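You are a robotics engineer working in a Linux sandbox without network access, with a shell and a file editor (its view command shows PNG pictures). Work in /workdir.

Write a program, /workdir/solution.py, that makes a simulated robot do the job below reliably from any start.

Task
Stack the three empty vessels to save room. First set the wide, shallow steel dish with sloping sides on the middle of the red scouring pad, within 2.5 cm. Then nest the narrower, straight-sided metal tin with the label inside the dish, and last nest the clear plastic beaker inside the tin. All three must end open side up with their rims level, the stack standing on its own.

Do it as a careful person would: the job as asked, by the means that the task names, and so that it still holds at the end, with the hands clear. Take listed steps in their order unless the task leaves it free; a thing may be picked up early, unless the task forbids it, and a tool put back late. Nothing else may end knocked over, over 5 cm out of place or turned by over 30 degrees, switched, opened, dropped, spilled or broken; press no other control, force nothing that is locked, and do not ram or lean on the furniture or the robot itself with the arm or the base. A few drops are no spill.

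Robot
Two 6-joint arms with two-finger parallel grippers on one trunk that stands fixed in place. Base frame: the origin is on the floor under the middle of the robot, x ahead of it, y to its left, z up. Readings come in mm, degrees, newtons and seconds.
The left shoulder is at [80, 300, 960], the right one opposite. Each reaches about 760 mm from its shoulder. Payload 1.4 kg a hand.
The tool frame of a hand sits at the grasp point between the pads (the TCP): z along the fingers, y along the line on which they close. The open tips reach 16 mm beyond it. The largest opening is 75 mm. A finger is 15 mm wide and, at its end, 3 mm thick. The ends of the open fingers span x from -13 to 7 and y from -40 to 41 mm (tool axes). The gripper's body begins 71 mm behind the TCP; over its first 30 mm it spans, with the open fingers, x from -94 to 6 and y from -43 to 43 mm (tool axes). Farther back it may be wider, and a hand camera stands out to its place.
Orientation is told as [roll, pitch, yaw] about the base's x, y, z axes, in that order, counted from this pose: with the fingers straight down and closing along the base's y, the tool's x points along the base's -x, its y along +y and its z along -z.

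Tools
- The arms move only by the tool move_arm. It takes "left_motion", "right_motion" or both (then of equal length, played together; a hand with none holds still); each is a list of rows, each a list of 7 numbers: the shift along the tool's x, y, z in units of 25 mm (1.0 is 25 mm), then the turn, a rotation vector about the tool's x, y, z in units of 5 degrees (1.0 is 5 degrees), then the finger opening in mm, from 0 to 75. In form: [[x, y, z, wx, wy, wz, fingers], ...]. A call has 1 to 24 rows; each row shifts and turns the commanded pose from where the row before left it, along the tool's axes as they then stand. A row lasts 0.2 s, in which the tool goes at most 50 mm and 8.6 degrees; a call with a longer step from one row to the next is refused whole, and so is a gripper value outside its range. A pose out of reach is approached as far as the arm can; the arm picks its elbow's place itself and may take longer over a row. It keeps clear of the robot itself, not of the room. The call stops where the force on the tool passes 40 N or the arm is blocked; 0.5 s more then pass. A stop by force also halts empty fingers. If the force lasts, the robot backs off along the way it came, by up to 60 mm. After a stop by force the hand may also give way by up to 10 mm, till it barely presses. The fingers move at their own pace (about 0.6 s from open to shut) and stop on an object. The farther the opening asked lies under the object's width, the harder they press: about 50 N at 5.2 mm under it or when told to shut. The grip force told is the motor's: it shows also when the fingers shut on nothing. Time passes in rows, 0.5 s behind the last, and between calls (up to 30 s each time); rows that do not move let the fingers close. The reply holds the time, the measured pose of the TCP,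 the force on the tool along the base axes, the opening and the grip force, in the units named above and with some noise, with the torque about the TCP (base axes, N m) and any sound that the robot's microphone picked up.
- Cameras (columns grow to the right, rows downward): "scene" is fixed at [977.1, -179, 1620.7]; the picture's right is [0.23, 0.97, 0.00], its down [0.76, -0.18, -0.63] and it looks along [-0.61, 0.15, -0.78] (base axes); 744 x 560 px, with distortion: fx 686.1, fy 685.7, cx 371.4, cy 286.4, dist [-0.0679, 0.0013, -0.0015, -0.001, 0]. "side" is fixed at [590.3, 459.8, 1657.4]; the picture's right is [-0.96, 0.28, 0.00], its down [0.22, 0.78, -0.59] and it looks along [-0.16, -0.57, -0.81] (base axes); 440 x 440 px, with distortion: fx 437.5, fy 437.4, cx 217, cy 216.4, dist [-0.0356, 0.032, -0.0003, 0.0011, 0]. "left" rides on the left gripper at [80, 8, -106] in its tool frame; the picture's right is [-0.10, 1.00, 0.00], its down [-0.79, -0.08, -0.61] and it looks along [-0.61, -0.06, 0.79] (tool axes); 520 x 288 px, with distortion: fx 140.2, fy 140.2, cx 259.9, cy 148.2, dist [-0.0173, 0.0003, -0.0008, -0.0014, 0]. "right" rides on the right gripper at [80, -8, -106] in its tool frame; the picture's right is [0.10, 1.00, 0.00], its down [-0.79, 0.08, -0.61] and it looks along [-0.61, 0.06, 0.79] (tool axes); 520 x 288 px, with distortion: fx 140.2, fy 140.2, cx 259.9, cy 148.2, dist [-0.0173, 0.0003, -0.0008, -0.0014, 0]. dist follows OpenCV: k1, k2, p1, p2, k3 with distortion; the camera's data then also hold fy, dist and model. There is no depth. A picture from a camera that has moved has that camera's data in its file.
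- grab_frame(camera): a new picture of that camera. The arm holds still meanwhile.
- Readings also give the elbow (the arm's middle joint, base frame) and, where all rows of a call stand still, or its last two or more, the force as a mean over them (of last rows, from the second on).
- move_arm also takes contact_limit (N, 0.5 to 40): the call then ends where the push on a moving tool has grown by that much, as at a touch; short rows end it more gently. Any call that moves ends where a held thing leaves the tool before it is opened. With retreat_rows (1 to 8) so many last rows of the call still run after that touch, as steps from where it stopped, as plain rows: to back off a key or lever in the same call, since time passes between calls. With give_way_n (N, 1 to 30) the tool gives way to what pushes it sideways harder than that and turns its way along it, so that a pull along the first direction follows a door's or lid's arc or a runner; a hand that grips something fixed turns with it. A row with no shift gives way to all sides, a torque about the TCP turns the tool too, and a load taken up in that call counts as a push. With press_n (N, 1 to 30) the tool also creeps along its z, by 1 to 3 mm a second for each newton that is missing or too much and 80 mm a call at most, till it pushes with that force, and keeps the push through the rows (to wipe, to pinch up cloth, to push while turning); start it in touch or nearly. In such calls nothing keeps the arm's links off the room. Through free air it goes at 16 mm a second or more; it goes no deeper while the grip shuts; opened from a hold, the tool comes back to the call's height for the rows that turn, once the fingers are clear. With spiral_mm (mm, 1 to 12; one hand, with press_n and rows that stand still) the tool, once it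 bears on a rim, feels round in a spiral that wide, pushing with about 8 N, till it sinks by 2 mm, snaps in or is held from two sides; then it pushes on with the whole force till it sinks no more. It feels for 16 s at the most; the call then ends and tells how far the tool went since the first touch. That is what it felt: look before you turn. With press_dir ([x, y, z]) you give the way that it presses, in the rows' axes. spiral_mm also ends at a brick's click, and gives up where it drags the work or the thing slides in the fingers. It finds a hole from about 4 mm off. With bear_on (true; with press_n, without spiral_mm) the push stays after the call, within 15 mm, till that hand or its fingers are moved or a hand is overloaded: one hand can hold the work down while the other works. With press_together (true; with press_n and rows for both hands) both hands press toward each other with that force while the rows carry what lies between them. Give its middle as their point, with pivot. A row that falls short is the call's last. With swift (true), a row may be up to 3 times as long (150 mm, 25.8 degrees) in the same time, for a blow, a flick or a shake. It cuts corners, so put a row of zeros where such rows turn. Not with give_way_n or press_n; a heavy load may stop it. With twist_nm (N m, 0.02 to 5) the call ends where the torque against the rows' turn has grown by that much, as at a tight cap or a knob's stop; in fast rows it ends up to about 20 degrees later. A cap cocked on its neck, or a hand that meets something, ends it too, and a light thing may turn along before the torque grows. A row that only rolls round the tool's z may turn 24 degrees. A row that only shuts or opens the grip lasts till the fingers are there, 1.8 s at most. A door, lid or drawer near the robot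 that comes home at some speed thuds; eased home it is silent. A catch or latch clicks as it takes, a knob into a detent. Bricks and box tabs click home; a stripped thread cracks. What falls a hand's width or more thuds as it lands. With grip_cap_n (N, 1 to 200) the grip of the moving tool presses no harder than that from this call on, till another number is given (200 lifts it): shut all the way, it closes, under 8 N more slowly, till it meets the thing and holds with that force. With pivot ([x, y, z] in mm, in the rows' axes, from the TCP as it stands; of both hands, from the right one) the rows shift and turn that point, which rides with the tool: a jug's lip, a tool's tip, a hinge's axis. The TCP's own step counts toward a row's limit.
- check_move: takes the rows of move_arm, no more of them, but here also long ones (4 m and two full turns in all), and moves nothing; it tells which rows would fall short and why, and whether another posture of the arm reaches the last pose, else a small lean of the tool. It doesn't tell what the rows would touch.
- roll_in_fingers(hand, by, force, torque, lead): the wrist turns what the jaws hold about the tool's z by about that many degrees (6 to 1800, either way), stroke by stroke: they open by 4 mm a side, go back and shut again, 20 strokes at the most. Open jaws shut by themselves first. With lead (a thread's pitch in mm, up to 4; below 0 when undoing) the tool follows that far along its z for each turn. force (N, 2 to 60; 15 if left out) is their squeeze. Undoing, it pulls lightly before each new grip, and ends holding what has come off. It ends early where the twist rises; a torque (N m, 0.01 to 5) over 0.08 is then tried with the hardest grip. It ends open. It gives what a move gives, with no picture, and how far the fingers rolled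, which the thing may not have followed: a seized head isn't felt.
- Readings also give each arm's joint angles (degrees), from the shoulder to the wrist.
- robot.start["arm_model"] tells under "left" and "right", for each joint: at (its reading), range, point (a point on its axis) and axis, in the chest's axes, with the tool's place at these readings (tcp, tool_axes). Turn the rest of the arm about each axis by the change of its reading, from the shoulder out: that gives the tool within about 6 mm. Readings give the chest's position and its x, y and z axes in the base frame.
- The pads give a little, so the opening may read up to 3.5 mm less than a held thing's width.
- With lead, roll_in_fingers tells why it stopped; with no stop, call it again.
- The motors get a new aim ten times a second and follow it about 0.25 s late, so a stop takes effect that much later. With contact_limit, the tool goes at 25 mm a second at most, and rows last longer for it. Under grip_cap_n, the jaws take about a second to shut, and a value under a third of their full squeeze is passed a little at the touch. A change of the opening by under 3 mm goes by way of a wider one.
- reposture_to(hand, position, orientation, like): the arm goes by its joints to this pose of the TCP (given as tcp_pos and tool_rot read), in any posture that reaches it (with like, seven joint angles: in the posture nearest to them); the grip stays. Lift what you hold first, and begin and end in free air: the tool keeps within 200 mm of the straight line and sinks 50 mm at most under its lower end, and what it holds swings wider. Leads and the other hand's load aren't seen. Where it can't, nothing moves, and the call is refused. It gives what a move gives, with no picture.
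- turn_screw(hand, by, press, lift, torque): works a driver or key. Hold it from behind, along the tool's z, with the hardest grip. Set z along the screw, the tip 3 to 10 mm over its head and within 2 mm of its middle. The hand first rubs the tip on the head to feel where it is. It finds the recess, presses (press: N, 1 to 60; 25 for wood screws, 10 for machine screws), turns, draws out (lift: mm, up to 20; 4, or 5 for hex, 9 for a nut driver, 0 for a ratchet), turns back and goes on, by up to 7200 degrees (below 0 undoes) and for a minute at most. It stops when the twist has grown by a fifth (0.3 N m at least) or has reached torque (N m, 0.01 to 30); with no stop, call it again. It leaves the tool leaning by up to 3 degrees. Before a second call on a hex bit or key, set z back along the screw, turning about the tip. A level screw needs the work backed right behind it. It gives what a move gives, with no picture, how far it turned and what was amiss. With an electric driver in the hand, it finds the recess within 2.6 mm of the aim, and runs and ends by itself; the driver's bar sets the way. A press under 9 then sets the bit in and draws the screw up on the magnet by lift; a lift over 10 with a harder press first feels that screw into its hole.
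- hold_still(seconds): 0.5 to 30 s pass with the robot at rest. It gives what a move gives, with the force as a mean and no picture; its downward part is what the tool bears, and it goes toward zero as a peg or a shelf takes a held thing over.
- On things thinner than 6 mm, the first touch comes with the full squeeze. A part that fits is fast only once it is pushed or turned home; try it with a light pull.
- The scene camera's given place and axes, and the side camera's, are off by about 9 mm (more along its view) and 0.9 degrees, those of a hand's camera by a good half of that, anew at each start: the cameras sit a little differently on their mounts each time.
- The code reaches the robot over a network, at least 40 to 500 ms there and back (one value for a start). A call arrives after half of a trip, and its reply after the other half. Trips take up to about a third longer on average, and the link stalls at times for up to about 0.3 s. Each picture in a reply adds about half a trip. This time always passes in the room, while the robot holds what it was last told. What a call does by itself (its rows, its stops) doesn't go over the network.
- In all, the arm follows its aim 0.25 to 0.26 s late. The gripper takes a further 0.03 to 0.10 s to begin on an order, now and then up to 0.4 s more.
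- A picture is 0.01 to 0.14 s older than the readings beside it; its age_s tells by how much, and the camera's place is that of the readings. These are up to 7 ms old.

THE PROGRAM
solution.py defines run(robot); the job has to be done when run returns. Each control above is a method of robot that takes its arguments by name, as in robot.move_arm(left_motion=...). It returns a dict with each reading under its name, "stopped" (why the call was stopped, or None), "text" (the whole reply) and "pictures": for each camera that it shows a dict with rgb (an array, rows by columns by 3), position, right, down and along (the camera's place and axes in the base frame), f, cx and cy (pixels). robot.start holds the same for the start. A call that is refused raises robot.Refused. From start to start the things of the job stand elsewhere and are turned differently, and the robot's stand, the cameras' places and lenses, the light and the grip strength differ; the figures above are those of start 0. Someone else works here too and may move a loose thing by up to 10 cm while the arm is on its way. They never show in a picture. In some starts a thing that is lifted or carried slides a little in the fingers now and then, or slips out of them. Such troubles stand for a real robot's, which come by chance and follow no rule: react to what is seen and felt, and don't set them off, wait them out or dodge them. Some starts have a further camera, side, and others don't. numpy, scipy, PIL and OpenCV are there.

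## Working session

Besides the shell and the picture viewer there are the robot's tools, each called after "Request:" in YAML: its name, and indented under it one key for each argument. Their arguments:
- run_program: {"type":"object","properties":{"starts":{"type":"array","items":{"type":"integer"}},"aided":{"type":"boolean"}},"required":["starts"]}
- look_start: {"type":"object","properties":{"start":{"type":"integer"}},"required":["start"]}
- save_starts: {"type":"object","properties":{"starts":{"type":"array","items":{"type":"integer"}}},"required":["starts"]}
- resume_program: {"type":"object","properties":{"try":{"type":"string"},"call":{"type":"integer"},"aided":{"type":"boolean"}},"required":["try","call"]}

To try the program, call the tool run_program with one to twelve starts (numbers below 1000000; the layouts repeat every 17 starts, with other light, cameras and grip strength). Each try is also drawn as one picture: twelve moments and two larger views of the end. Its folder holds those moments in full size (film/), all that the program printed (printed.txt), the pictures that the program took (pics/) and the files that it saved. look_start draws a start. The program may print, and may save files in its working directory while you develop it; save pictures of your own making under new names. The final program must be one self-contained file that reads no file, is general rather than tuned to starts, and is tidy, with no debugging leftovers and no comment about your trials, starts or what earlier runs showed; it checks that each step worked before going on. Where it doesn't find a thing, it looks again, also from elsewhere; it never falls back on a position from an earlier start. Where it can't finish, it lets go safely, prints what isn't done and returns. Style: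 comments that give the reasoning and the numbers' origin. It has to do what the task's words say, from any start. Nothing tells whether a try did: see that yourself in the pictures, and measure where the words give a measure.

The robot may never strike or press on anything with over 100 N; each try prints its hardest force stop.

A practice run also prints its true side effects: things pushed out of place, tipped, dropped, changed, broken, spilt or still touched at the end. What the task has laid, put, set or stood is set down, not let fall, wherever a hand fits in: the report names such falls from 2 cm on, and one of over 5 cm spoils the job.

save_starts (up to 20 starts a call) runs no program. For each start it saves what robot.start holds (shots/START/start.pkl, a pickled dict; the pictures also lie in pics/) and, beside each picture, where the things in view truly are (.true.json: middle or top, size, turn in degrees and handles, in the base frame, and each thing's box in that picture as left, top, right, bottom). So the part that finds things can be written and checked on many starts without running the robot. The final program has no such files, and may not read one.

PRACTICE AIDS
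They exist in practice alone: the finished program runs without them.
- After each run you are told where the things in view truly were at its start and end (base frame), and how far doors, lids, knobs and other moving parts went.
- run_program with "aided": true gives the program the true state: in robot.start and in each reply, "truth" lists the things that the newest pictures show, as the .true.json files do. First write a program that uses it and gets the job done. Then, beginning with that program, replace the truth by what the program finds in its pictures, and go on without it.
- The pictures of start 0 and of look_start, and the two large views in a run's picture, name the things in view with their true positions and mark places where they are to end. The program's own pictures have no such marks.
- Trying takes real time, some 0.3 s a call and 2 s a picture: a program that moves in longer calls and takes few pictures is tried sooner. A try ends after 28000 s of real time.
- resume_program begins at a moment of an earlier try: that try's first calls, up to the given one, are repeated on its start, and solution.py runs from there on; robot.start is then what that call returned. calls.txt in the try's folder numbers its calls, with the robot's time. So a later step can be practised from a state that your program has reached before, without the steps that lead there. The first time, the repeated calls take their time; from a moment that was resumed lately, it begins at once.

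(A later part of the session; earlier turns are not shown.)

```bash
cd /workdir && cat src/c_view.py
```

```text
# -------------------------------------------------------------------- vision

def camera_pose(picture):
    pose = shift(*picture["position"])
    u, _, v = np.linalg.svd(np.array([picture[k] for k in ("right", "down", "along")]).T)
    pose[:3, :3] = u @ v  # the axes come rounded
    return pose


class View:
    """A picture, its camera, and the search for models in it by their edges.

    Steel and clear plastic hardly differ from the counter in colour, so only
    the direction of edges is judged, whatever their sign and strength.
    """

    def __init__(self, picture):
        self.pose = camera_pose(picture)
        self.focal = np.array([picture["f"], picture.get("fy", picture["f"])])
        self.middle = np.array([picture["cx"], picture["cy"]])
        self.distortion = picture.get("dist", np.zeros(5))
        self.size = np.array(picture["rgb"].shape[1::-1])
        self.usable = np.zeros(self.size[::-1], np.uint8)
        self.usable[3:-3, 3:-3] = 1
        # Logarithms turn lighting and colour cast into offsets; 20 tames the grain in the dark.
        red, green, blue = cv2.split(np.log(picture["rgb"].astype(np.float32) + 20))
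        self.hues = cv2.GaussianBlur(cv2.merge([red - green, green - blue]), (0, 0), 0.8)
        self.hues -= np.median(self.hues, axis=(0, 1))
        # Brightness, and the blue-green tint that sets off the beaker (and, reversed, the pad).
        layers = cv2.merge([cv2.GaussianBlur((red + green + blue) / 3, (0, 0), 0.6),
                            cv2.GaussianBlur(1.5 * ((green + blue) / 2 - red), (0, 0), 1.0)])
        self.brightness = layers[..., 0].copy()
        dx, dy = (cv2.Sobel(layers, cv2.CV_32F, *order, scale=1 / 8) for order in ((1, 0), (0, 1)))
        xx, yy, xy = (cv2.GaussianBlur((a * b).sum(2), (0, 0), 0.8) for a, b in ((dx, dx), (dy, dy), (dx, dy)))
        self.slopes = cv2.merge([xx + yy, xx - yy, 2 * xy])
        # The smoothest quarter of a picture shows its grain; an edge has to be 2.5 times as steep.
        self.faint = 2.5 ** 2 * float(np.percentile(xx + yy, 25)) + 1e-6
        self.tints = cv2.merge([dx[..., 1], dy[..., 1]])
        self.pale = 2.5 ** 2 * float(np.percentile((self.tints ** 2).sum(2), 25)) + 0.006 ** 2

    def moved(self, pose):
        """The same picture with its camera at another pose, or in another frame."""
        view = copy.copy(self)
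        view.pose = pose
        return view

    def project(self, points):
        seen = carry(inv(self.pose), points)
        # The clip keeps points beside and behind the camera out of the picture.
        x, y = (np.clip(seen[..., k] / np.maximum(seen[..., 2], 1e-3), -2.2, 2.2) for k in (0, 1))
        k1, k2, p1, p2, k3 = self.distortion
        r = x * x + y * y
        gain = np.clip(1 + r * (k1 + r * (k2 + r * k3)), 0.7, 1.3)
        return np.stack([x * gain + 2 * p1 * x * y + p2 * (r + 2 * x * x),
                         y * gain + 2 * p2 * x * y + p1 * (r + 2 * y * y)], -1) * self.focal + self.middle

    def rays(self, pixels):
        """The directions in which these pixels look."""
        flat = cv2.undistortPoints(((pixels - self.middle) / self.focal)[:, None], np.eye(3), np.array(self.distortion))
        return np.c_[flat[:, 0], np.ones(len(pixels))] @ self.pose[:3, :3].T

    def plumb(self):
        """The camera's pose set right by the room's straight edges, or None if too few show.

        Most of them run along one of the room's three axes, and that axis lies
        in the plane which the edge spans with the camera.
        """
        grey = cv2.normalize(self.brightness, None, 0, 255, cv2.NORM_MINMAX, cv2.CV_8U)
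        lines = cv2.createLineSegmentDetector().detect(grey)[0]
        ends = np.empty((0, 2, 2)) if lines is None else lines.reshape(-1, 2, 2).astype(float)
        lengths = norm(ends[:, 0] - ends[:, 1], axis=1)
        if (lengths > 12).sum() < 10:
            return None
        keep = (lengths > 12) & (self.sample(self.usable, ends.mean(1))[:, 0] > 0)
        planes = unit(np.cross(self.rays(ends[keep, 0]), self.rays(ends[keep, 1])))
        noise = np.radians(0.3 + 15 / lengths[keep])  # an end lies about a quarter of a pixel off
        span = np.arange(-9, 9.1, 1.5)
        turns = np.array([spin(*turn) for turn in grid(span, span, span).reshape(-1, 3)])
        misses = np.abs(turns[:, :3, :3] @ planes.T).min(1)
        turn = turns[(np.exp(-0.5 * (misses / (noise + 0.008)) ** 2) / noise).sum(1).argmax()]
        for _ in range(6):
            turned = carry(turn, planes)
            axes = np.eye(3)[np.abs(turned).argmin(1)]
            miss, effect = (turned * axes).sum(1) / noise, np.cross(turned, axes) / noise[:, None]
            weighted = effect.T / (1 + (miss / 1.5) ** 2) ** 2
            doubt = inv(weighted @ effect + np.eye(3) / np.radians(5) ** 2)
            turn = spin(*np.degrees(-doubt @ weighted @ miss)) @ turn
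        if np.degrees(np.sqrt(doubt[0, 0] + doubt[1, 1])) > 0.7:
            return None
        # The robot need not stand square to the room, so only the tilt is taken.
        return located(inv(levelled(turn)) @ turn @ self.pose, origin(self.pose))

    @staticmethod
    def sample(image, pixels):
        rows = pixels.reshape(-1, *pixels.shape[-2:]).astype(np.float32)
        return cv2.remap(image, rows, None, cv2.INTER_LINEAR).reshape(*pixels.shape[:-1], -1)

    def in_sight(self, points, pixels, others):
        clear = self.sample(self.usable, pixels)[..., 0] > 0
        for vessel, pose in others.items():
            if isinstance(vessel, Vessel) and not vessel.clear:
                clear &= ~vessel.hides(carry(inv(pose), origin(self.pose)), carry(inv(pose), points))
        return clear

    def trace(self, model, pose, others, density=1, offsets=np.zeros(3)):
        """The outline's points, pixels and normals, which are in sight, and how many have to be.

        Less than 60 % of an outline is too little to go by, so the rest counts against it.
        """
        points, tangents, looks = model.outline(carry(inv(pose), origin(self.pose) - offsets), density)
        points = carry(pose, points) + offsets[..., None, :]
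        pixels = self.project(points)
        normals = unit(self.project(points + tangents @ pose[:3, :3].T) - pixels)[..., ::-1] * [1, -1]
        normals *= np.sign(((pixels.mean(-2, keepdims=True) - pixels) * normals).sum(-1, keepdims=True))  # inward
        least = 0.6 * (looks > UNSEEN).sum(-1) + 1e-6
        looks = looks * self.in_sight(points, pixels, others)
        return points, pixels, normals, looks, np.maximum((looks > UNSEEN).sum(-1), least)

    def judge(self, strands, normals, looks):
        """How well the slope of the picture runs across the outline (-1 to 1), and how steep it is.

        The slope is the mean over `strands`, which are arrays of pixels side by side.
        """
        x, y = normals[..., 0], normals[..., 1]
        if looks.max() in (BLUER, REDDER):
            # The pad's border is some 0.2 a pixel steep, and its speckles up to a fifth of that.
            sign, floor = (1, self.pale) if looks.max() == BLUER else (-1, 0.04 ** 2)
            slope = sign * np.mean([self.sample(self.tints, pixels) for pixels in strands], 0)
            inward = slope[..., 0] * x + slope[..., 1] * y
            return (inward / np.sqrt((slope ** 2).sum(-1) + floor)) ** 3, inward
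        slope = np.mean([self.sample(self.slopes, pixels) for pixels in strands], 0)
        across = slope[..., 1] * (x * x - y * y) + slope[..., 2] * 2 * x * y  # less what runs along it
        return across / (slope[..., 0] + self.faint), slope[..., 0] + across

    def scan(self, model, pose, offsets, others):
        """How well the picture's edges run along the outline (-1 to 1), for each offset of the pose."""
        scores = []
        for some in np.array_split(offsets.reshape(-1, 3), offsets.size // 6000 + 1):
            _, pixels, normals, looks, needed = self.trace(model, pose, others, offsets=some)
            scores.append(((looks > UNSEEN) * self.judge([pixels], normals, looks)[0]).sum(-1) / needed)
        return np.concatenate(scores).reshape(offsets.shape[:-1])

    def nearest_edges(self, pixels, normals, looks, reach):
        """For each pixel the way along its normal to the likeliest edge or gleam, and its quality."""
        ways = np.arange(-np.ceil(2 * reach + 3), np.ceil(2 * reach + 3) + 0.1, 0.5)
        normals = normals[:, None]
        strands = [pixels[:, None] + ways[:, None] * normals + k * normals[..., ::-1] * [1, -1] for k in (-1, 0, 1)]
        agreement, steepness = self.judge(strands, normals, looks)
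        quality = np.clip(agreement, 0, 1) * (looks > UNSEEN)[:, None]
        # A gleam has two edges; its middle is where it outshines its surroundings most.
        brightness = np.mean([self.sample(self.brightness, pixels)[..., 0] for pixels in strands], 0)
        shine = np.exp(brightness - brightness.mean(1, keepdims=True))
        shine = cv2.GaussianBlur(shine, (9, 1), 1.4) - cv2.GaussianBlur(shine, (15, 1), 2.8)
        gleams = (looks == GLEAM)[:, None]
        quality *= np.where(gleams, np.clip(shine / (0.5 * self.faint ** 0.5), 0, 1), 1)
        strength = np.where(gleams, shine, cv2.GaussianBlur(steepness, (5, 1), 1.0))
        before, here, after = strength[:, :-2], strength[:, 1:-1], strength[:, 2:]
        quality = quality[:, 1:-1] * (here >= before) * (here > after)
        # A parabola through three samples places the peak between them.
        ways = ways[1:-1] + 0.25 * np.clip((before - after) / np.minimum(before - 2 * here + after, -1e-12), -2, 2)
        best = np.arange(len(pixels)), (quality * np.exp(-0.5 * (ways / reach) ** 2)).argmax(1)
        return ways[best], quality[best]

    def fit(self, model, guess, doubt, others, pivot=None):
        """Draw a model's outline onto the edges; gives its pose and a score from 0 to 1.

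        `doubt` holds the standard deviations of the guess: along the three axes,
        and about them through `pivot`.
        """
        pivot = origin(guess) if pivot is None else pivot
        stiffness = 1 / np.array(doubt, float) ** 2
        change = np.zeros(6)

        def changed():
            return shift(*pivot + change[:3]) @ spin(*change[3:]) @ shift(*-pivot) @ guess

        for reach in (3, 3, 2, 2, 1.5, 1, 1, 1):  # pixels; from catching to polishing
            points, pixels, normals, looks, needed = self.trace(model, changed(), others, density=2)
            way, quality = self.nearest_edges(pixels, normals, looks, reach)
            pull = np.stack([((self.project(points + 0.1 * e) - pixels) * normals).sum(1) / 0.1 for e in np.eye(3)], 1)
            effect = np.c_[pull, np.radians(np.cross(points - pivot - change[:3], pull))]
            miss = way
            for _ in range(3):  # edges that do not agree with the rest lose their say
                weighted = effect.T * (quality / (1 + (miss / (0.6 * reach)) ** 2) ** 2)
                step = np.linalg.solve(weighted @ effect + np.diag(stiffness), weighted @ way - stiffness * change)
                miss = way - effect @ step
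            change += step
        score = (quality * np.exp(-0.5 * (miss / 0.8) ** 2)).sum() / needed
        return changed(), score

    def find(self, model, guess, offsets, doubt, others):
        """Fit a model from the three best separate offsets; gives the best pose and its score."""
        scores = self.scan(model, guess, offsets, others)
        fits = []
        for _ in range(3):
            best = offsets[scores.argmax()]
            fits.append(self.fit(model, shift(*best) @ guess, doubt, others))
            scores[norm(offsets - best, axis=1) < 9] = -1
        return max(fits, key=lambda fit: fit[1])

    def spot(self, block, area, others):
        """Where on the counter the block's outline holds most of its colour, or None."""
        places = area[:, :, 0] + (COUNTER + block.height) * UP
        pixels = self.project(places)
        hues = self.sample(self.hues, pixels)
        # At least half as saturated as the block, and within 25 degrees of its hue.
        along = hues @ unit(np.array(block.hue))
        coloured = (along > 0.5 * norm(block.hue)) & (along > 0.9 * norm(hues, axis=-1))
        votes = (np.where(coloured, 1, -0.3) * self.in_sight(places, pixels, others)).astype(np.float32)
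        cell = norm(places[1, 0] - places[0, 0])
        span = cell * np.arange(-(block.radius // cell), block.radius // cell + 1)
        found = []
        for yaw in range(0, 180, 4):
            stamp = block.covers(carry(spin(0, 0, -yaw), grid(span, span, [0])[:, :, 0])).astype(np.float32)
            share = cv2.filter2D(votes, -1, stamp / stamp.sum(), borderType=cv2.BORDER_CONSTANT)
            found.append((share.max(), yaw, places.reshape(-1, 3)[share.argmax()]))
        share, yaw, place = max(found, key=lambda x: x[0])
        # With the dish on it, a third of the pad is left to see.
        return shift(*place) @ spin(0, 0, yaw) if share > 0.12 else None
```

```bash
cd /workdir && cat src/d_arm.py src/e_map.py
```

```text
# ----------------------------------------------------------------------- arms

FINGERS_DOWN = np.diag([-1.0, 1.0, -1.0, 1.0])
EMPTY = 1.5  # shut fingers read 0 on nothing, and 3.5 to 5.5 on a metal wall


def attitude(heading, pitch, roll=0.0):
    """The hand turned to a heading, its fingers raised forward from straight down."""
    return spin(0, 0, heading) @ spin(roll, 0, 0) @ spin(0, -pitch, 0) @ FINGERS_DOWN


class Arm:
    """One arm, moved in the frame of the map.

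    Its readings differ from the map by a lean of the hand, which each picture
    of its camera renews, and by a shift, renewed when that shows a thing of the map.
    """

    JOINTS = [0, 1, 3, 4, 5, 6]  # the third reading is a dummy
    # Friction leaves a turning joint this far behind its command (measured).
    PLAY = np.array([0.17, 0.8, 0.5, 0.35, 0.2, 0.25])
    BLOCKED = 2.5  # play and load together make less lag than this
    # From shoulder to wrist. The elbow comes to its stop at 509, and the readings are wrong from there on.
    FULL_STRETCH = 503.0

    def __init__(self, robot, hand):
        self.robot, self.hand = robot, hand
        self.outward = 1 if hand == "left" else -1
        model, chest = robot.start["arm_model"][hand], robot.start["chest position"]
        self.axes = unit(np.array(model["axis"])[self.JOINTS])
        self.points = np.array(model["point"])[self.JOINTS] + chest
        self.zero = np.array(model["at"])[self.JOINTS]
        self.tcp = np.add(model["tcp"], chest)
        self.base = self.points[0] * [1, 1, 0] + self.points[1] * UP
        self.offset, self.lean = np.zeros(3), np.eye(4)
        self.take_readings(robot.start)
        self.command = self.reading  # where the rows sent so far add up to
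        self.sag = np.zeros(6)  # how far each joint stays off its command, friction aside
        self.opening = 75.0
        self.given_mount = inv(self.reading) @ camera_pose(robot.start["pictures"][hand])
        self.mount = self.given_mount
        self.load, self.held = None, None  # the vessel in the fingers, and its pose in the tool frame

    def take_readings(self, reply):
        roll, pitch, yaw = reply[f"{self.hand}_tool_rot"]
        self.reading = (shift(*reply[f"{self.hand}_tcp_pos"])
                        @ spin(0, 0, yaw) @ spin(0, pitch, 0) @ spin(roll, 0, 0) @ FINGERS_DOWN)
        self.joints = np.array(reply[f"{self.hand}_joint angles"])[self.JOINTS]
        self.width = reply[f"{self.hand}_gripper_width"]

    @property
    def pose(self):
        return shift(*self.offset) @ self.reading @ self.lean

    def as_read(self, pose):
        return shift(*-self.offset) @ pose @ inv(self.lean)

    def register(self, seen, known):
        """Correct the readings so that a thing seen at one pose lies at its place on the map."""
        self.offset = self.offset + origin(known) - origin(seen)

    def heading(self, pose):
        x, y, _ = origin(pose) - self.base
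        return np.degrees(np.arctan2(y, x))

    def stretch(self, pose):
        """The distance from shoulder to wrist that a pose needs.

        By the arm model, the last two axes cross at (-44, 0, -166) in the tool frame, the wrist
        lies 74 further back in the arm's plane, and the shoulder 20 ahead of the first axis.
        """
        read = self.as_read(pose)
        crossing = carry(read, np.array([-44.0, 0.0, -166.0])) - self.base
        ahead = unit(crossing * [1, 1, 0])
        fingers = unit(ahead * (read[:3, 2] @ ahead) + UP * read[2, 2])
        return norm(crossing - 74 * fingers - 20 * ahead)

    def within_reach(self, pose):
        while self.stretch(pose) > self.FULL_STRETCH:
            pose = shift(*unit(self.base - origin(pose))) @ pose
        return pose

    def jacobian(self, joints):
        """How the tool shifts and turns for a degree of each joint."""
        link, axes, points = np.eye(4), [], []
        for axis, point, angle in zip(self.axes, self.points, joints - self.zero):
            axes.append(link[:3, :3] @ axis)
            points.append(carry(link, point))
            link = link @ shift(*point) @ spin(*axis * angle) @ shift(*-point)
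        return np.c_[np.radians(np.cross(axes, carry(link, self.tcp) - np.array(points))), axes].T

    def turns(self, start, goal, joints):
        """The turns of the joints from one pose to another close by."""
        return np.linalg.solve(self.jacobian(joints), np.r_[origin(goal) - origin(start), rotation_of(goal @ inv(start))])

    def leading(self, pose, joints, lead):
        """The command that lies ahead of a pose by these turns of the joints."""
        way = self.jacobian(joints) @ lead
        return located(spin(*way[3:]) @ pose, origin(pose) + way[:3])

    def send(self, commands):
        """Command poses, one a row, and wait for the arm to come to rest."""
        poses = [self.command]
        for command in [*commands, commands[-1]]:
            way, angle = gap(poses[-1], command)
            count = int(max(way / 48, angle / 8.4)) + 1  # a row may go 50 mm and 8.6 degrees
            poses += [between(poses[-1], command, (k + 1) / count) for k in range(count)]
        for first in range(0, len(poses) - 1, 24):
            part = poses[first:first + 25]
            steps = [inv(a) @ b for a, b in zip(part, part[1:])]
            rows = [[*(origin(step) / 25).tolist(), *(rotation_of(step) / 5).tolist(), self.opening] for step in steps]
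            try:
                reply = self.robot.move_arm(**{f"{self.hand}_motion": rows})
            except self.robot.Refused as refusal:
                raise Trouble(f"a move of the {self.hand} arm was refused: {refusal}") from None
            self.take_readings(reply)
            self.command = self.reading if reply["stopped"] else part[-1]
            if reply["stopped"]:
                raise Trouble(f"the {self.hand} arm was {reply['stopped']}")

    def follow(self, path, pace=20.0):
        """Go through poses in straight lines, by about `pace` and 4 degrees a row.

        Each joint's command leads by its play, in the way that the joint turns;
        otherwise the hand would stay 20 mm behind after every reversal.
        """
        corners = [self.reading] + [self.as_read(self.within_reach(pose)) for pose in path]
        times = np.cumsum([0] + [max(way / pace, angle / 4, 1e-6) for way, angle in map(gap, corners, corners[1:])])
        # Start and stop are eased over three rows; after a jerk the joints stick anywhere in their play.
        speeds = np.convolve(np.ones(int(times[-1]) + 1), np.ones(3))
        before, joints, moving = self.reading, self.joints, np.zeros(6)
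        lead, commands = np.clip(self.turns(self.reading, self.command, joints), -self.BLOCKED, self.BLOCKED), []
        for time in np.cumsum(speeds) / speeds.sum() * times[-1]:
            leg, share = divmod(min(np.interp(time, times, np.arange(len(times))), len(path) - 1e-9), 1)
            pose = between(corners[int(leg)], corners[int(leg) + 1], share)
            turn = self.turns(before, pose, joints)
            # A turn of a quarter of the play takes all of it up; less is not worth waking the joint for.
            lead += (self.sag + np.sign(turn) * self.PLAY - lead) * np.minimum(4 * np.abs(turn) / self.PLAY, 1)
            before, joints, moving = pose, joints + turn, np.clip(moving + turn / self.PLAY, -1, 1)
            commands.append(self.leading(pose, joints, lead))
        self.send(commands)
        if gap(self.reading, self.command)[0] > 50:
            raise Trouble(f"the {self.hand} arm does not get where it is sent")
        lag = self.turns(self.reading, self.command, self.joints)
        if np.abs(lag).max() < self.BLOCKED:
            self.sag += 0.6 * (np.abs(moving) == 1) * (lag - moving * self.PLAY - self.sag)

    def settle(self, goal, within=2.0):
        """Go to a pose nearby, and make up for what the soft joints leave of the way."""
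        goal = self.within_reach(goal)
        for share in (1, 0.75, 0.5):  # a stretched arm overshoots
            way, angle = gap(self.pose, goal)
            if way < within and angle < within / 3:
                break
            self.follow([between(self.pose, goal, share)], pace=10)

    def rise(self, height):
        self.follow([shift(0, 0, height) @ self.pose], pace=10)

    def press(self, way):
        """Shift the command, whether or not the hand can follow; 2 mm that it cannot make about 1 N."""
        self.send([shift(*way * share) @ self.command for share in (0.5, 1)])

    def lower(self, target):
        """Go down towards a pose until the load is borne; tells how far above the pose that is.

        The force readings drown in friction, but a borne hand falls behind its command.
        """
        height, behind = self.pose[2, 3] - target[2, 3], 0.0
        while behind < (3 if height < 3 else 5):
            if height < -25:
                raise Trouble(f"nothing bears the {self.load.name}")
            if height > 12 and behind < 2:  # it surely hangs free
                step = min(height - 6, 15)
                self.follow([shift(0, 0, height - step) @ target], pace=6)
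            else:
                # Pressed straight down, the soft arm would creep outward.
                step = 3
                self.press(np.r_[np.clip((origin(target) - origin(self.pose))[:2] / 2, -1, 1), -step])
            sunk = height - (self.pose[2, 3] - target[2, 3])
            # Sticking joints alone leave up to a fifth of a step.
            height, behind = height - sunk, max(behind + 0.8 * step - sunk, 0)
        return height

    def set_fingers(self, opening):
        self.opening = float(opening)
        self.send([self.command] * 2)

    def let_go(self):
        """Open the fingers by 10 mm a side and lift their tips 15 mm over the rim."""
        # First the command is taken back to where the hand is, lest it jump once it is no longer borne.
        relaxed = self.leading(self.reading, self.joints, self.sag)
        self.send([between(self.command, relaxed, share) for share in (0.25, 0.5, 0.75, 1)])
        self.load = None
        self.set_fingers(min(self.width + 20, 72))  # any wider, the tips would not clear the tin's mouth
        self.rise(40)

    def look(self):
        """A view from the hand's camera, set upright and with the hand itself masked."""
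        picture = self.robot.grab_frame(camera=self.hand)["pictures"][self.hand]
        # The arm may have crept on since the last reading; the camera's pose tells where to.
        self.reading = camera_pose(picture) @ inv(self.given_mount)
        view = View(picture).moved(self.mount)
        body = grid([-94, 6], [-45, 45], [-110, -55]).reshape(-1, 3)
        mask = np.zeros_like(view.usable)
        for corners in (body, *Fingers(self.width).edges()):
            cv2.fillConvexPoly(mask, cv2.convexHull(view.project(corners).round().astype(np.int32)), 1)
        view.usable &= 1 - cv2.dilate(mask, np.ones((5, 5), np.uint8))
        upright = view.moved(self.pose @ self.mount).plumb()
        if upright is not None:
            self.lean = located(inv(self.reading) @ upright @ inv(self.mount), np.zeros(3))
        return view.moved(self.pose @ self.mount)

    def calibrate(self):
        """Find how the camera truly sits (about 5 mm and 0.5 degrees off) from the open fingers."""
        view = View(self.robot.grab_frame(camera=self.hand)["pictures"][self.hand]).moved(self.given_mount)
        offsets = disc(15, range(-15, 16, 3))
        fingers, score = view.find(Fingers(self.width), np.eye(4), offsets, (5, 5, 5, 0.6, 0.6, 0.6), {})
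        if score > 0.5:
            self.mount = inv(fingers) @ self.given_mount


# -------------------------------------------------------------------- the map
# The map is a dict from the models to their poses.

# All of the counter that the arms can reach, in cells of 4 mm (3 pixels).
AREA = grid(np.arange(380, 800, 4), np.arange(-640, 640, 4), [0])
# Clutter fits an outline with a score of up to about this.
CHANCE = 0.3


def without(things, *models):
    return {model: pose for model, pose in things.items() if model not in models}


def overlap(a, pose_a, b, pose_b):
    """Whether two vessels are nearer than they can stand side by side."""
    return apart(pose_a, pose_b) < a.foot + b.foot


def standing(vessel, position, things):
    """The pose of a vessel that stands at a position, on the counter or on the pad."""
    on_pad = PAD in things and PAD.covers(carry(inv(things[PAD]), position))
    return shift(position[0], position[1], COUNTER + on_pad * PAD.height + vessel.height)


def seat(vessel, support, things):
    """The pose of a vessel that rests in the middle of its support."""
    if support is PAD:
        return standing(vessel, origin(things[PAD]), things)
    rise = NEST.rise if vessel is TIN else vessel.height - support.height + 4  # the tin's bottom is 4 thick
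    return shift(*origin(things[support]) + rise * UP)


def find_block(view, block, area, things):
    """A block's pose by its colour, made exact by its edges where they fit; or None."""
    rough = view.spot(block, area, things)
    if rough is None:
        return None
    exact, score = view.find(block, rough, disc(9), (8, 8, 0.5, 0.5, 0.5, 4), things)
    return levelled(exact) if score > CHANCE else rough


def confirm(views, vessel, guess, others):
    """Fit an upright vessel near a guess in each view; gives its mean pose and the evidence for it.

    `views` pairs each view with how far its things may lie off the map.
    """
    evidence, weights, places = 0.0, [], []
    for view, slack in views:
        pose, score = view.find(vessel, guess, disc(slack), (10, 10, slack / 8, 4, 4, 0.1), others)
        evidence += max(score - CHANCE, 0)
        weights.append(max(score - CHANCE, 1e-6) / slack ** 4)
        places.append(origin(pose)[:2])
    return shift(*np.average(places, 0, weights), guess[2, 3]), evidence


def likely_places(views, vessel, things):
    """The three places where a vessel standing on the counter best explains all views."""
    support = np.zeros(AREA.shape[:2], np.float32)
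    for view, slack in views:
        scores = view.scan(vessel, shift(0, 0, COUNTER + vessel.height), AREA, {})[..., 0].astype(np.float32)
        support += np.maximum(cv2.dilate(scores, np.ones((2 * (slack // 6) + 1,) * 2)) - CHANCE, 0)
    support = cv2.GaussianBlur(support, (0, 0), 1.0)
    for other, pose in things.items():
        if other in VESSELS:
            support[norm((AREA[:, :, 0] - origin(pose))[..., :2], axis=-1) < vessel.foot + other.foot - 10] = -1
    places = []
    for _ in range(3):
        places.append(AREA.reshape(-1, 3)[support.argmax()])
        support[norm(AREA[:, :, 0] - places[-1], axis=-1) < 30] = -1
    return [standing(vessel, place, things) for place in places]


def find_vessels(views, things, believed, vessels=VESSELS):
    """The map with the vessels added, and the evidence for them.

    The widest comes first, since the others may stand in it.
    """
    if not vessels:
        return things, 0.0
    vessel = vessels[0]
    wider = {other: pose for other, pose in things.items() if other in VESSELS}
    places = [*likely_places(views, vessel, things), seat(vessel, PAD, things)]
    if vessel in believed:
        places.append(standing(vessel, origin(believed[vessel]), things))
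    guesses = [place for k, place in enumerate(places) if all(apart(place, pose) > 50 for pose in wider.values())
               and all(apart(place, earlier) > 6 for earlier in places[:k])]
    guesses += [seat(vessel, other, things) for other in wider
                if not any(x.radius < other.radius and apart(wider[x], wider[other]) < 25 for x in wider)]
    others = {**{other: believed[other] for other in vessels[1:] if other in believed}, **things}
    found = []
    for guess in guesses:
        pose, evidence = confirm(views, vessel, guess, others)
        # Where a vessel was last seen or put, less evidence will do.
        found.append((pose, evidence + 0.1 * (vessel in believed and gap(pose, believed[vessel])[0] < 20)))
    found.sort(key=lambda x: -x[1])
    # Dish and tin look alike from afar; so a close second is followed up, and the sum decides.
    options = found[:1] + [x for x in found if apart(x[0], found[0][0]) > 50 and x[1] > 0.6 * found[0][1]][:1]
    maps = []
    for pose, evidence in options:
        if evidence > 0.15:
            full, more = find_vessels(views, {**things, vessel: pose}, believed, vessels[1:])
            maps.append((full, evidence + more))
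    return max(maps, key=lambda x: x[1]) if maps else find_vessels(views, things, believed, vessels[1:])
```

```bash
cd /workdir && cat src/f_plan.py; cat src/z_dev.py; cat sm.py
```

```text
# ------------------------------------------------------------------- planning

# The soft joints sag by up to 10 mm on the way, and the map is about as far off.
HEADROOM = 25.0


@dataclass(frozen=True)
class Grip:
    """A way to hold a vessel.

    Dish and tin are wider than the fingers open, so their wall is pinched, on
    the left (side 1) or right (-1); the beaker is taken whole (side 0).
    """
    vessel: Vessel
    side: int
    pitch: float

    @property
    def opening(self):
        return 40.0 if self.side else 75.0

    @property
    def tool(self):
        """The hand's pose in the vessel's frame, at heading 0."""
        vessel = self.vessel
        # The tips end 20 to 25 under the rim; nested, tin and beaker stand 30 above the next rim.
        depth = 5.0 if self.side else 9.0
        slope = (vessel.radius - vessel.foot) / vessel.height
        # Flat fingers lie over the wall mostly behind their pads, so they reach a little further.
        ahead = max(self.pitch - 40, 0) / 5 * abs(self.side)
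        return (shift(ahead, self.side * (vessel.lip - 1 - slope * depth), -depth)
                @ attitude(0, self.pitch, -self.side * np.degrees(np.arctan(slope))))


def grips(vessel):
    """A raised hand reaches further, but its camera comes nearer to the counter."""
    if vessel is BEAKER:
        return [Grip(vessel, 0, pitch) for pitch in range(30, 71, 5)]
    return [Grip(vessel, side, pitch) for side in (1, -1) for pitch in range(30, 61, 5)]


def hand_parts(pose, opening):
    """Balls that enclose fingers, body, motor, camera and its bracket: middles and radii."""
    half = opening / 2
    balls = np.array([[0, half + 2, 7, 10], [-8, half + 4, -20, 15], [-14, half + 8, -50, 21],
                      [-20, 20, -88, 28], [-68, 20, -88, 28], [-44, 0, -135, 45], [83, 5, -118, 21], [45, 5, -130, 22]])
    balls = np.r_[balls, balls * [1, -1, 1, 1]]
    return carry(pose, balls[:, :3]), balls[:, 3]


def gaps(middles, radii, things):
    """For each ball and thing, how far the ball is beside the thing and how far above it."""
    tops = np.array([origin(pose) for pose in things.values()]).reshape(-1, 3)
    beside = norm(middles[:, None, :2] - tops[:, :2], axis=-1) - radii[:, None] - [model.radius for model in things]
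    return beside, (middles[:, 2] - radii)[:, None] - tops[:, 2]


def stance(arm, tool, opening, place, rise, things):
    """The best heading for a hand at a vessel's place: (cost, the vessel's pose turned to it).

    `tool` is the hand's pose in the vessel's frame; it has to be able to lift by `rise`.
    """
    others = {model: pose for model, pose in things.items() if model is PAD or apart(pose, place) > 25}
    # Switches stand behind the counter. Room is sure only up to x = 660, and as far as the vessels stand.
    back = max([660] + [pose[0, 3] + model.radius for model, pose in things.items() if model in VESSELS])
    best = np.inf, None
    for swing in range(-30, 31, 10):
        turned = place @ spin(0, 0, arm.heading(place) + swing)
        turned = place @ spin(0, 0, arm.heading(turned @ tool) + swing)
        stretch = max(arm.stretch(shift(0, 0, up) @ turned @ tool) for up in (0, rise))
        middles, radii = hand_parts(turned @ tool, opening)
        room = min(np.maximum(*gaps(middles, radii, others)).min(initial=99), (middles[:, 2] - radii).min() - COUNTER)
        if stretch < arm.FULL_STRETCH and room > 3:
            cost = (0.1 * abs(swing) + 0.02 * max(stretch - 465, 0) ** 2 + 0.06 * max(25 - room, 0) ** 2
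                    + max((middles[:, 0] + radii).max() - back, 0))
            best = min(best, (cost, turned), key=lambda x: x[0])
    return best


def rise_over(vessel, goal, things):
    """How far above its goal a vessel hangs with its bottom 12 mm over all that lies there."""
    tops = [pose[2, 3] for model, pose in things.items() if model is not vessel and apart(pose, goal) < model.radius]
    return max([COUNTER, *tops]) + 12 + vessel.height - goal[2, 3]


def best_grip(arms, vessel, goal, things):
    """The best way to bring a vessel to a goal with one hand: (cost, arm, grip)."""
    best = np.inf, None, None
    for arm, grip in itertools.product(arms, grips(vessel)):
        # At a pitch of 40 degrees the hand's camera has the best view of load and target.
        cost = 0.3 * abs(grip.pitch - 40)
        for place in (things[vessel], goal):
            if cost < best[0]:
                cost += stance(arm, grip.tool, grip.opening, place, rise_over(vessel, place, things), things)[0]
        best = min(best, (cost, arm, grip), key=lambda x: x[0])
    return best


def free_places(vessel, things, footholds):
    """Poses to stand a vessel on the counter, 30 mm clear of all other things.

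    The counter's edges are not mapped, but it lies between any two places where things have stood.
    """
    spots = {tuple((a + share * (b - a))[:2] // 15 * 15 + 7.5)
             for a, b in itertools.combinations(footholds, 2) for share in np.linspace(0, 1, 9)}
    places = [shift(x, y, COUNTER + vessel.height) for x, y in sorted(spots)]
    return [place for place in places
            if all(apart(place, pose) > vessel.radius + model.radius + 30 for model, pose in without(things, vessel).items())]


def route(arm, goal, things):
    """Poses on a straight way to a goal, raised where the hand or its load needs it, the goal included.

    The way is kept low, so that a vessel that slips out lands on its bottom.
    """
    count = int(gap(arm.pose, goal)[0] / 15 + gap(arm.pose, goal)[1] / 5) + 2
    poses = [between(arm.pose, goal, share) for share in np.linspace(0, 1, count)]
    lifts = []
    for pose in poses:
        middles, radii = hand_parts(pose, arm.opening)
        if arm.load:
            # The load counts as a ball as wide as it is, whose lowest point is its bottom.
            bottom = carry(pose @ arm.held, -arm.load.height * UP)
            middles, radii = np.r_[middles, [bottom + arm.load.radius * UP]], np.r_[radii, arm.load.radius]
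        beside, above = gaps(middles, radii, without(things, arm.load))
        lowest = min(above[beside < 20].min(initial=99), (middles[:, 2] - radii).min() - COUNTER)
        # An empty hand may not have been registered yet, and then reads up to 25 mm too high.
        lifts.append(max(HEADROOM + (0 if arm.load else 20) - lowest, 0))
    ramps = [max(lift - apart(pose, other) for lift, other in zip(lifts, poses)) for pose in poses]
    return [shift(0, 0, ramp) @ pose for ramp, pose in zip(ramps, poses)]





# ============================ DEV HARNESS (not part of the solution)
import pickle as _pk, traceback as _tb
_LOG=[];_TXT=[];_ST={'truth':None,'pic':None,'t':0}
_NM={'dish':'weighing dish','tin':'scrap tin','beaker':'degreaser beaker','pad':'scouring pad','brush':'nail brush'}
def _say(*a): _TXT.append('%6.1f '%_ST['t']+' '.join(str(x) for x in a))
def _tr(name):
    t=_ST['truth'] or {};x=t.get(_NM[name])
    return '' if not x else '%s%s t%s'%(name,[int(v) for v in x['centre'][:2]]+[int(v) for v in x['foot_top_z']],x['tilt'])
class _Rob:
    def __init__(s,r): s.r=r;s.start=r.start;s.noside();s.Refused=r.Refused;s.note(r.start)
    def noside(s):
        if int(abs(s.start['pictures']['scene']['position'][0]))%2 and 'side' in s.start['pictures']:
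            s.start=dict(s.start);s.start['pictures']={k:v for k,v in s.start['pictures'].items() if k!='side'};_say('NO SIDE')
    def note(s,rep):
        if 'time_s' in rep: _ST['t']=rep['time_s']
        if rep.get('truth'):
            t=rep['truth'];_ST['truth']={**(_ST['truth'] or {}),**{x['name']:x for x in (t['things'] if isinstance(t,dict) else t)}}
    def move_arm(s,**k):
        rep=s.r.move_arm(**k);s.note(rep);_ST['rep']=rep
        _LOG.append(('move',k,{a:b for a,b in rep.items() if a not in('truth','pictures')},_ST['truth']))
        if rep['stopped']: _say('STOPPED',rep['stopped'])
        return rep
    def grab_frame(s,**k):
        rep=s.r.grab_frame(**k);s.note(rep);p=dict(rep['pictures'][k['camera']])
        p['rgb']=cv2.imencode('.png',p['rgb'])[1];_ST['pic']=len(_LOG)
        _LOG.append(('pic',k['camera'],p,_ST['truth']));return rep
def _names(d): return {m.name:p.copy() for m,p in d.items()}
def _wrap(cls,name,before=None,after=None):
    f=getattr(cls,name)
    def g(self,*a,**k):
        c=before(self,*a,**k) if before else None
        r=f(self,*a,**k)
        if after: after(c,r,self,*a,**k)
        return r
    setattr(cls,name,g)
_fits=[]
_wrap(View,'fit',after=lambda c,r,v,m,*a,**k:_fits.append(r))
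def _best(): return max(_fits,key=lambda x:x[1]) if _fits else (np.eye(4),0)
def _b_sight(j,arm,view,model,first,*a,**k):
    _fits.clear();_LOG.append(('sight',_ST['pic'],arm.hand,model.name,first,view.pose.copy(),arm.pose,arm.mount.copy(),arm.width,_names(j.things),arm.load and arm.load.name,arm.held,_ST['truth']))
    return arm.pose
def _a_sight(c,r,j,arm,view,model,first,*a,**k):
    p,s=_best();d=inv(c)@arm.pose
    x=''
    if arm.load:
        l=arm.pose@arm.held;x='| load rel %s tilt %s | %s'%((origin(l)-origin(j.things[model])).round(1),np.degrees(l[:2,2]).round(1),_tr(arm.load.name))
    _say(' sight',model.name,'%.2f'%s,'n%d'%len(_fits),'moved' if r else '','corr',(origin(arm.pose)-origin(c)).round(1),rotation_of(d).round(1),'off',arm.offset.round(),rotation_of(arm.lean).round(1),x,_tr(model.name))
_wrap(Job,'sight',_b_sight,_a_sight)
def _b_search(j,arm,view,model,guess,offsets,doubt):
    if doubt==3: return _b_sight(j,arm,view,model,False)
def _a_search(c,r,j,arm,view,model,guess,offsets,doubt):
    if doubt==3:
        a=copy.copy(arm);a.register(r[0],guess);_a_sight(c,False,j,a,view,model,False)
_wrap(Job,'search',_b_search,_a_search)
def _a_level(c,r,j):
    n=max(_fits[:3],key=lambda x:x[1]);del _fits[:3];_LOG.append(('level',_ST['pic'],_names(j.things),_ST['truth']))
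    _say('level %.2f tilt %.1f nest %.2f'%(_best()[1],tilt(_best()[0]),n[1]),(origin(n[0])-origin(j.things[TIN])).round(),_tr('tin'),_tr('beaker'))
_wrap(Job,'check_level',lambda j:_fits.clear(),_a_level)
_wrap(View,'plumb',after=lambda c,r,v:r is None and _say('NO PLUMB'))
def _b_load(j,arm,view):
    _fits.clear();_LOG.append(('load',_ST['pic'],arm.hand,arm.load.name,arm.held.copy(),arm.pose,arm.mount.copy(),arm.width,_ST['truth']));return arm.held
def _a_load(c,r,j,arm,view):
    p,s=_best();d=p@inv(c);_say(' load %.2f'%s,'w',arm.width,'d',origin(d).round(1),rotation_of(d).round(1),_tr(arm.load.name))
_wrap(Job,'check_load',_b_load,_a_load)
def _a_survey(c,r,j,*a,**k):
    _LOG.append(('survey',c,_names(j.things),_ST['truth']))
    _say('survey',' '.join('%s%s t%.1f'%(m.name,origin(p).round().astype(int).tolist(),tilt(p)) for m,p in j.things.items()))
    _say('  true',' '.join(_tr(m.name) for m in (PAD,*VESSELS,BRUSH)))
_wrap(Job,'survey',lambda j,*a,**k:_names(j.things),_a_survey)
_wrap(Arm,'calibrate',lambda a:_fits.clear(),lambda c,r,a:_say('mount',a.hand,'%.2f'%_best()[1],origin(_best()[0]).round(1)))
_wrap(Job,'plan',after=lambda c,r,j,v,s:_say('plan',v.name,r[0].hand,r[1].side,r[1].pitch,None if r[2] is None else origin(r[2]).round()))
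def _a_settle(c,r,arm,goal,*a,**k): _say('  settle n%d'%(len(_LOG)-c),(origin(arm.pose)-origin(goal)).round(1),'%.1f'%gap(arm.pose,goal)[1],'st%.0f'%arm.stretch(arm.pose))
_wrap(Arm,'settle',lambda *a,**k:len(_LOG),_a_settle)
def _a_follow(c,r,arm,path,*a,**k):
    if _ST.get('down') is not None: _say('   down',(origin(arm.pose)-origin(_ST['down'])).round(1),'want %.1f got %.1f'%(c[2,3]-path[-1][2,3],c[2,3]-arm.pose[2,3]),_tr(_ST['dn']))
    elif len(path)>1: _say('  went',arm.hand,(origin(arm.pose)-origin(path[-1])).round(1),'%.1f'%gap(arm.pose,path[-1])[1])
_wrap(Arm,'follow',lambda arm,*a,**k:arm.pose,_a_follow)
_wrap(Arm,'press',lambda arm,*a,**k:arm.pose,lambda c,r,arm,d:_a_follow(c,r,arm,[shift(*d)@c]))
def _b_down(j,arm,goal): _ST['down']=goal@inv(arm.held);_ST['dn']=arm.load.name
_wrap(Job,'set_down',_b_down)
def _a_fing(c,r,arm,o):
    _ST['down']=None;_say('  fingers',o,'->',arm.width,'moved',(origin(arm.pose)-origin(c)).round(1),' '.join(_tr(m.name) for m in VESSELS))
_wrap(Arm,'set_fingers',lambda arm,o:arm.pose,_a_fing)
_print=print
def print(*a):
    _say('##',*a)
    if 'hand takes' not in a[0]: _print(*a)
_run=run
def run(robot):
    _LOG.append(('start',{a:b for a,b in robot.start.items() if a!='pictures'},{c:{a:b for a,b in p.items() if a!='rgb'} for c,p in robot.start['pictures'].items()}))
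    try: _run(_Rob(robot))
    except Exception: _say(_tb.format_exc());raise
    finally:
        _pk.dump(_LOG,open('log.pkl','wb'));open('dev.txt','w').write('\n'.join(_TXT)+'\n')
import sys,glob,re,pickle,numpy as np,os
for d in sorted(glob.glob('runs/%s_*'%sys.argv[1]),key=lambda x:int(x.split('start')[1])):
    t=open(d+'/dev.txt').read();L=t.split('\n')
    pl=[' '.join(l.split()[2:6])+('*' if 'None' not in l else '') for l in L if ' plan ' in l]
    print(os.path.basename(d),'NS' if 'NO SIDE' in t else '',' / '.join(pl))
    lv=[re.sub(r'tin\[.*?\] ','',l.split('level ')[1]).split('beaker')[0] for l in L if ' level ' in l]
    sc={}
    for l in L:
        m=re.search(r'sight (\w+) ([\d.]+) n\d+ (moved)?',l)
        if m: sc.setdefault(m[1]+('L' if 'load rel' in l else ''),[]).append(m[2][1:]+('m' if m[3] else ''))
    print('    ',' '.join('%s:%s'%(k,','.join(v)) for k,v in sc.items()),'| level',' ; '.join(lv))
    for l in L:
        if 'Trouble' in l or 'STOP' in l or 'askew' in l or 'Error' in l or 'PLUMB' in l: print('     !',l[:150])
```

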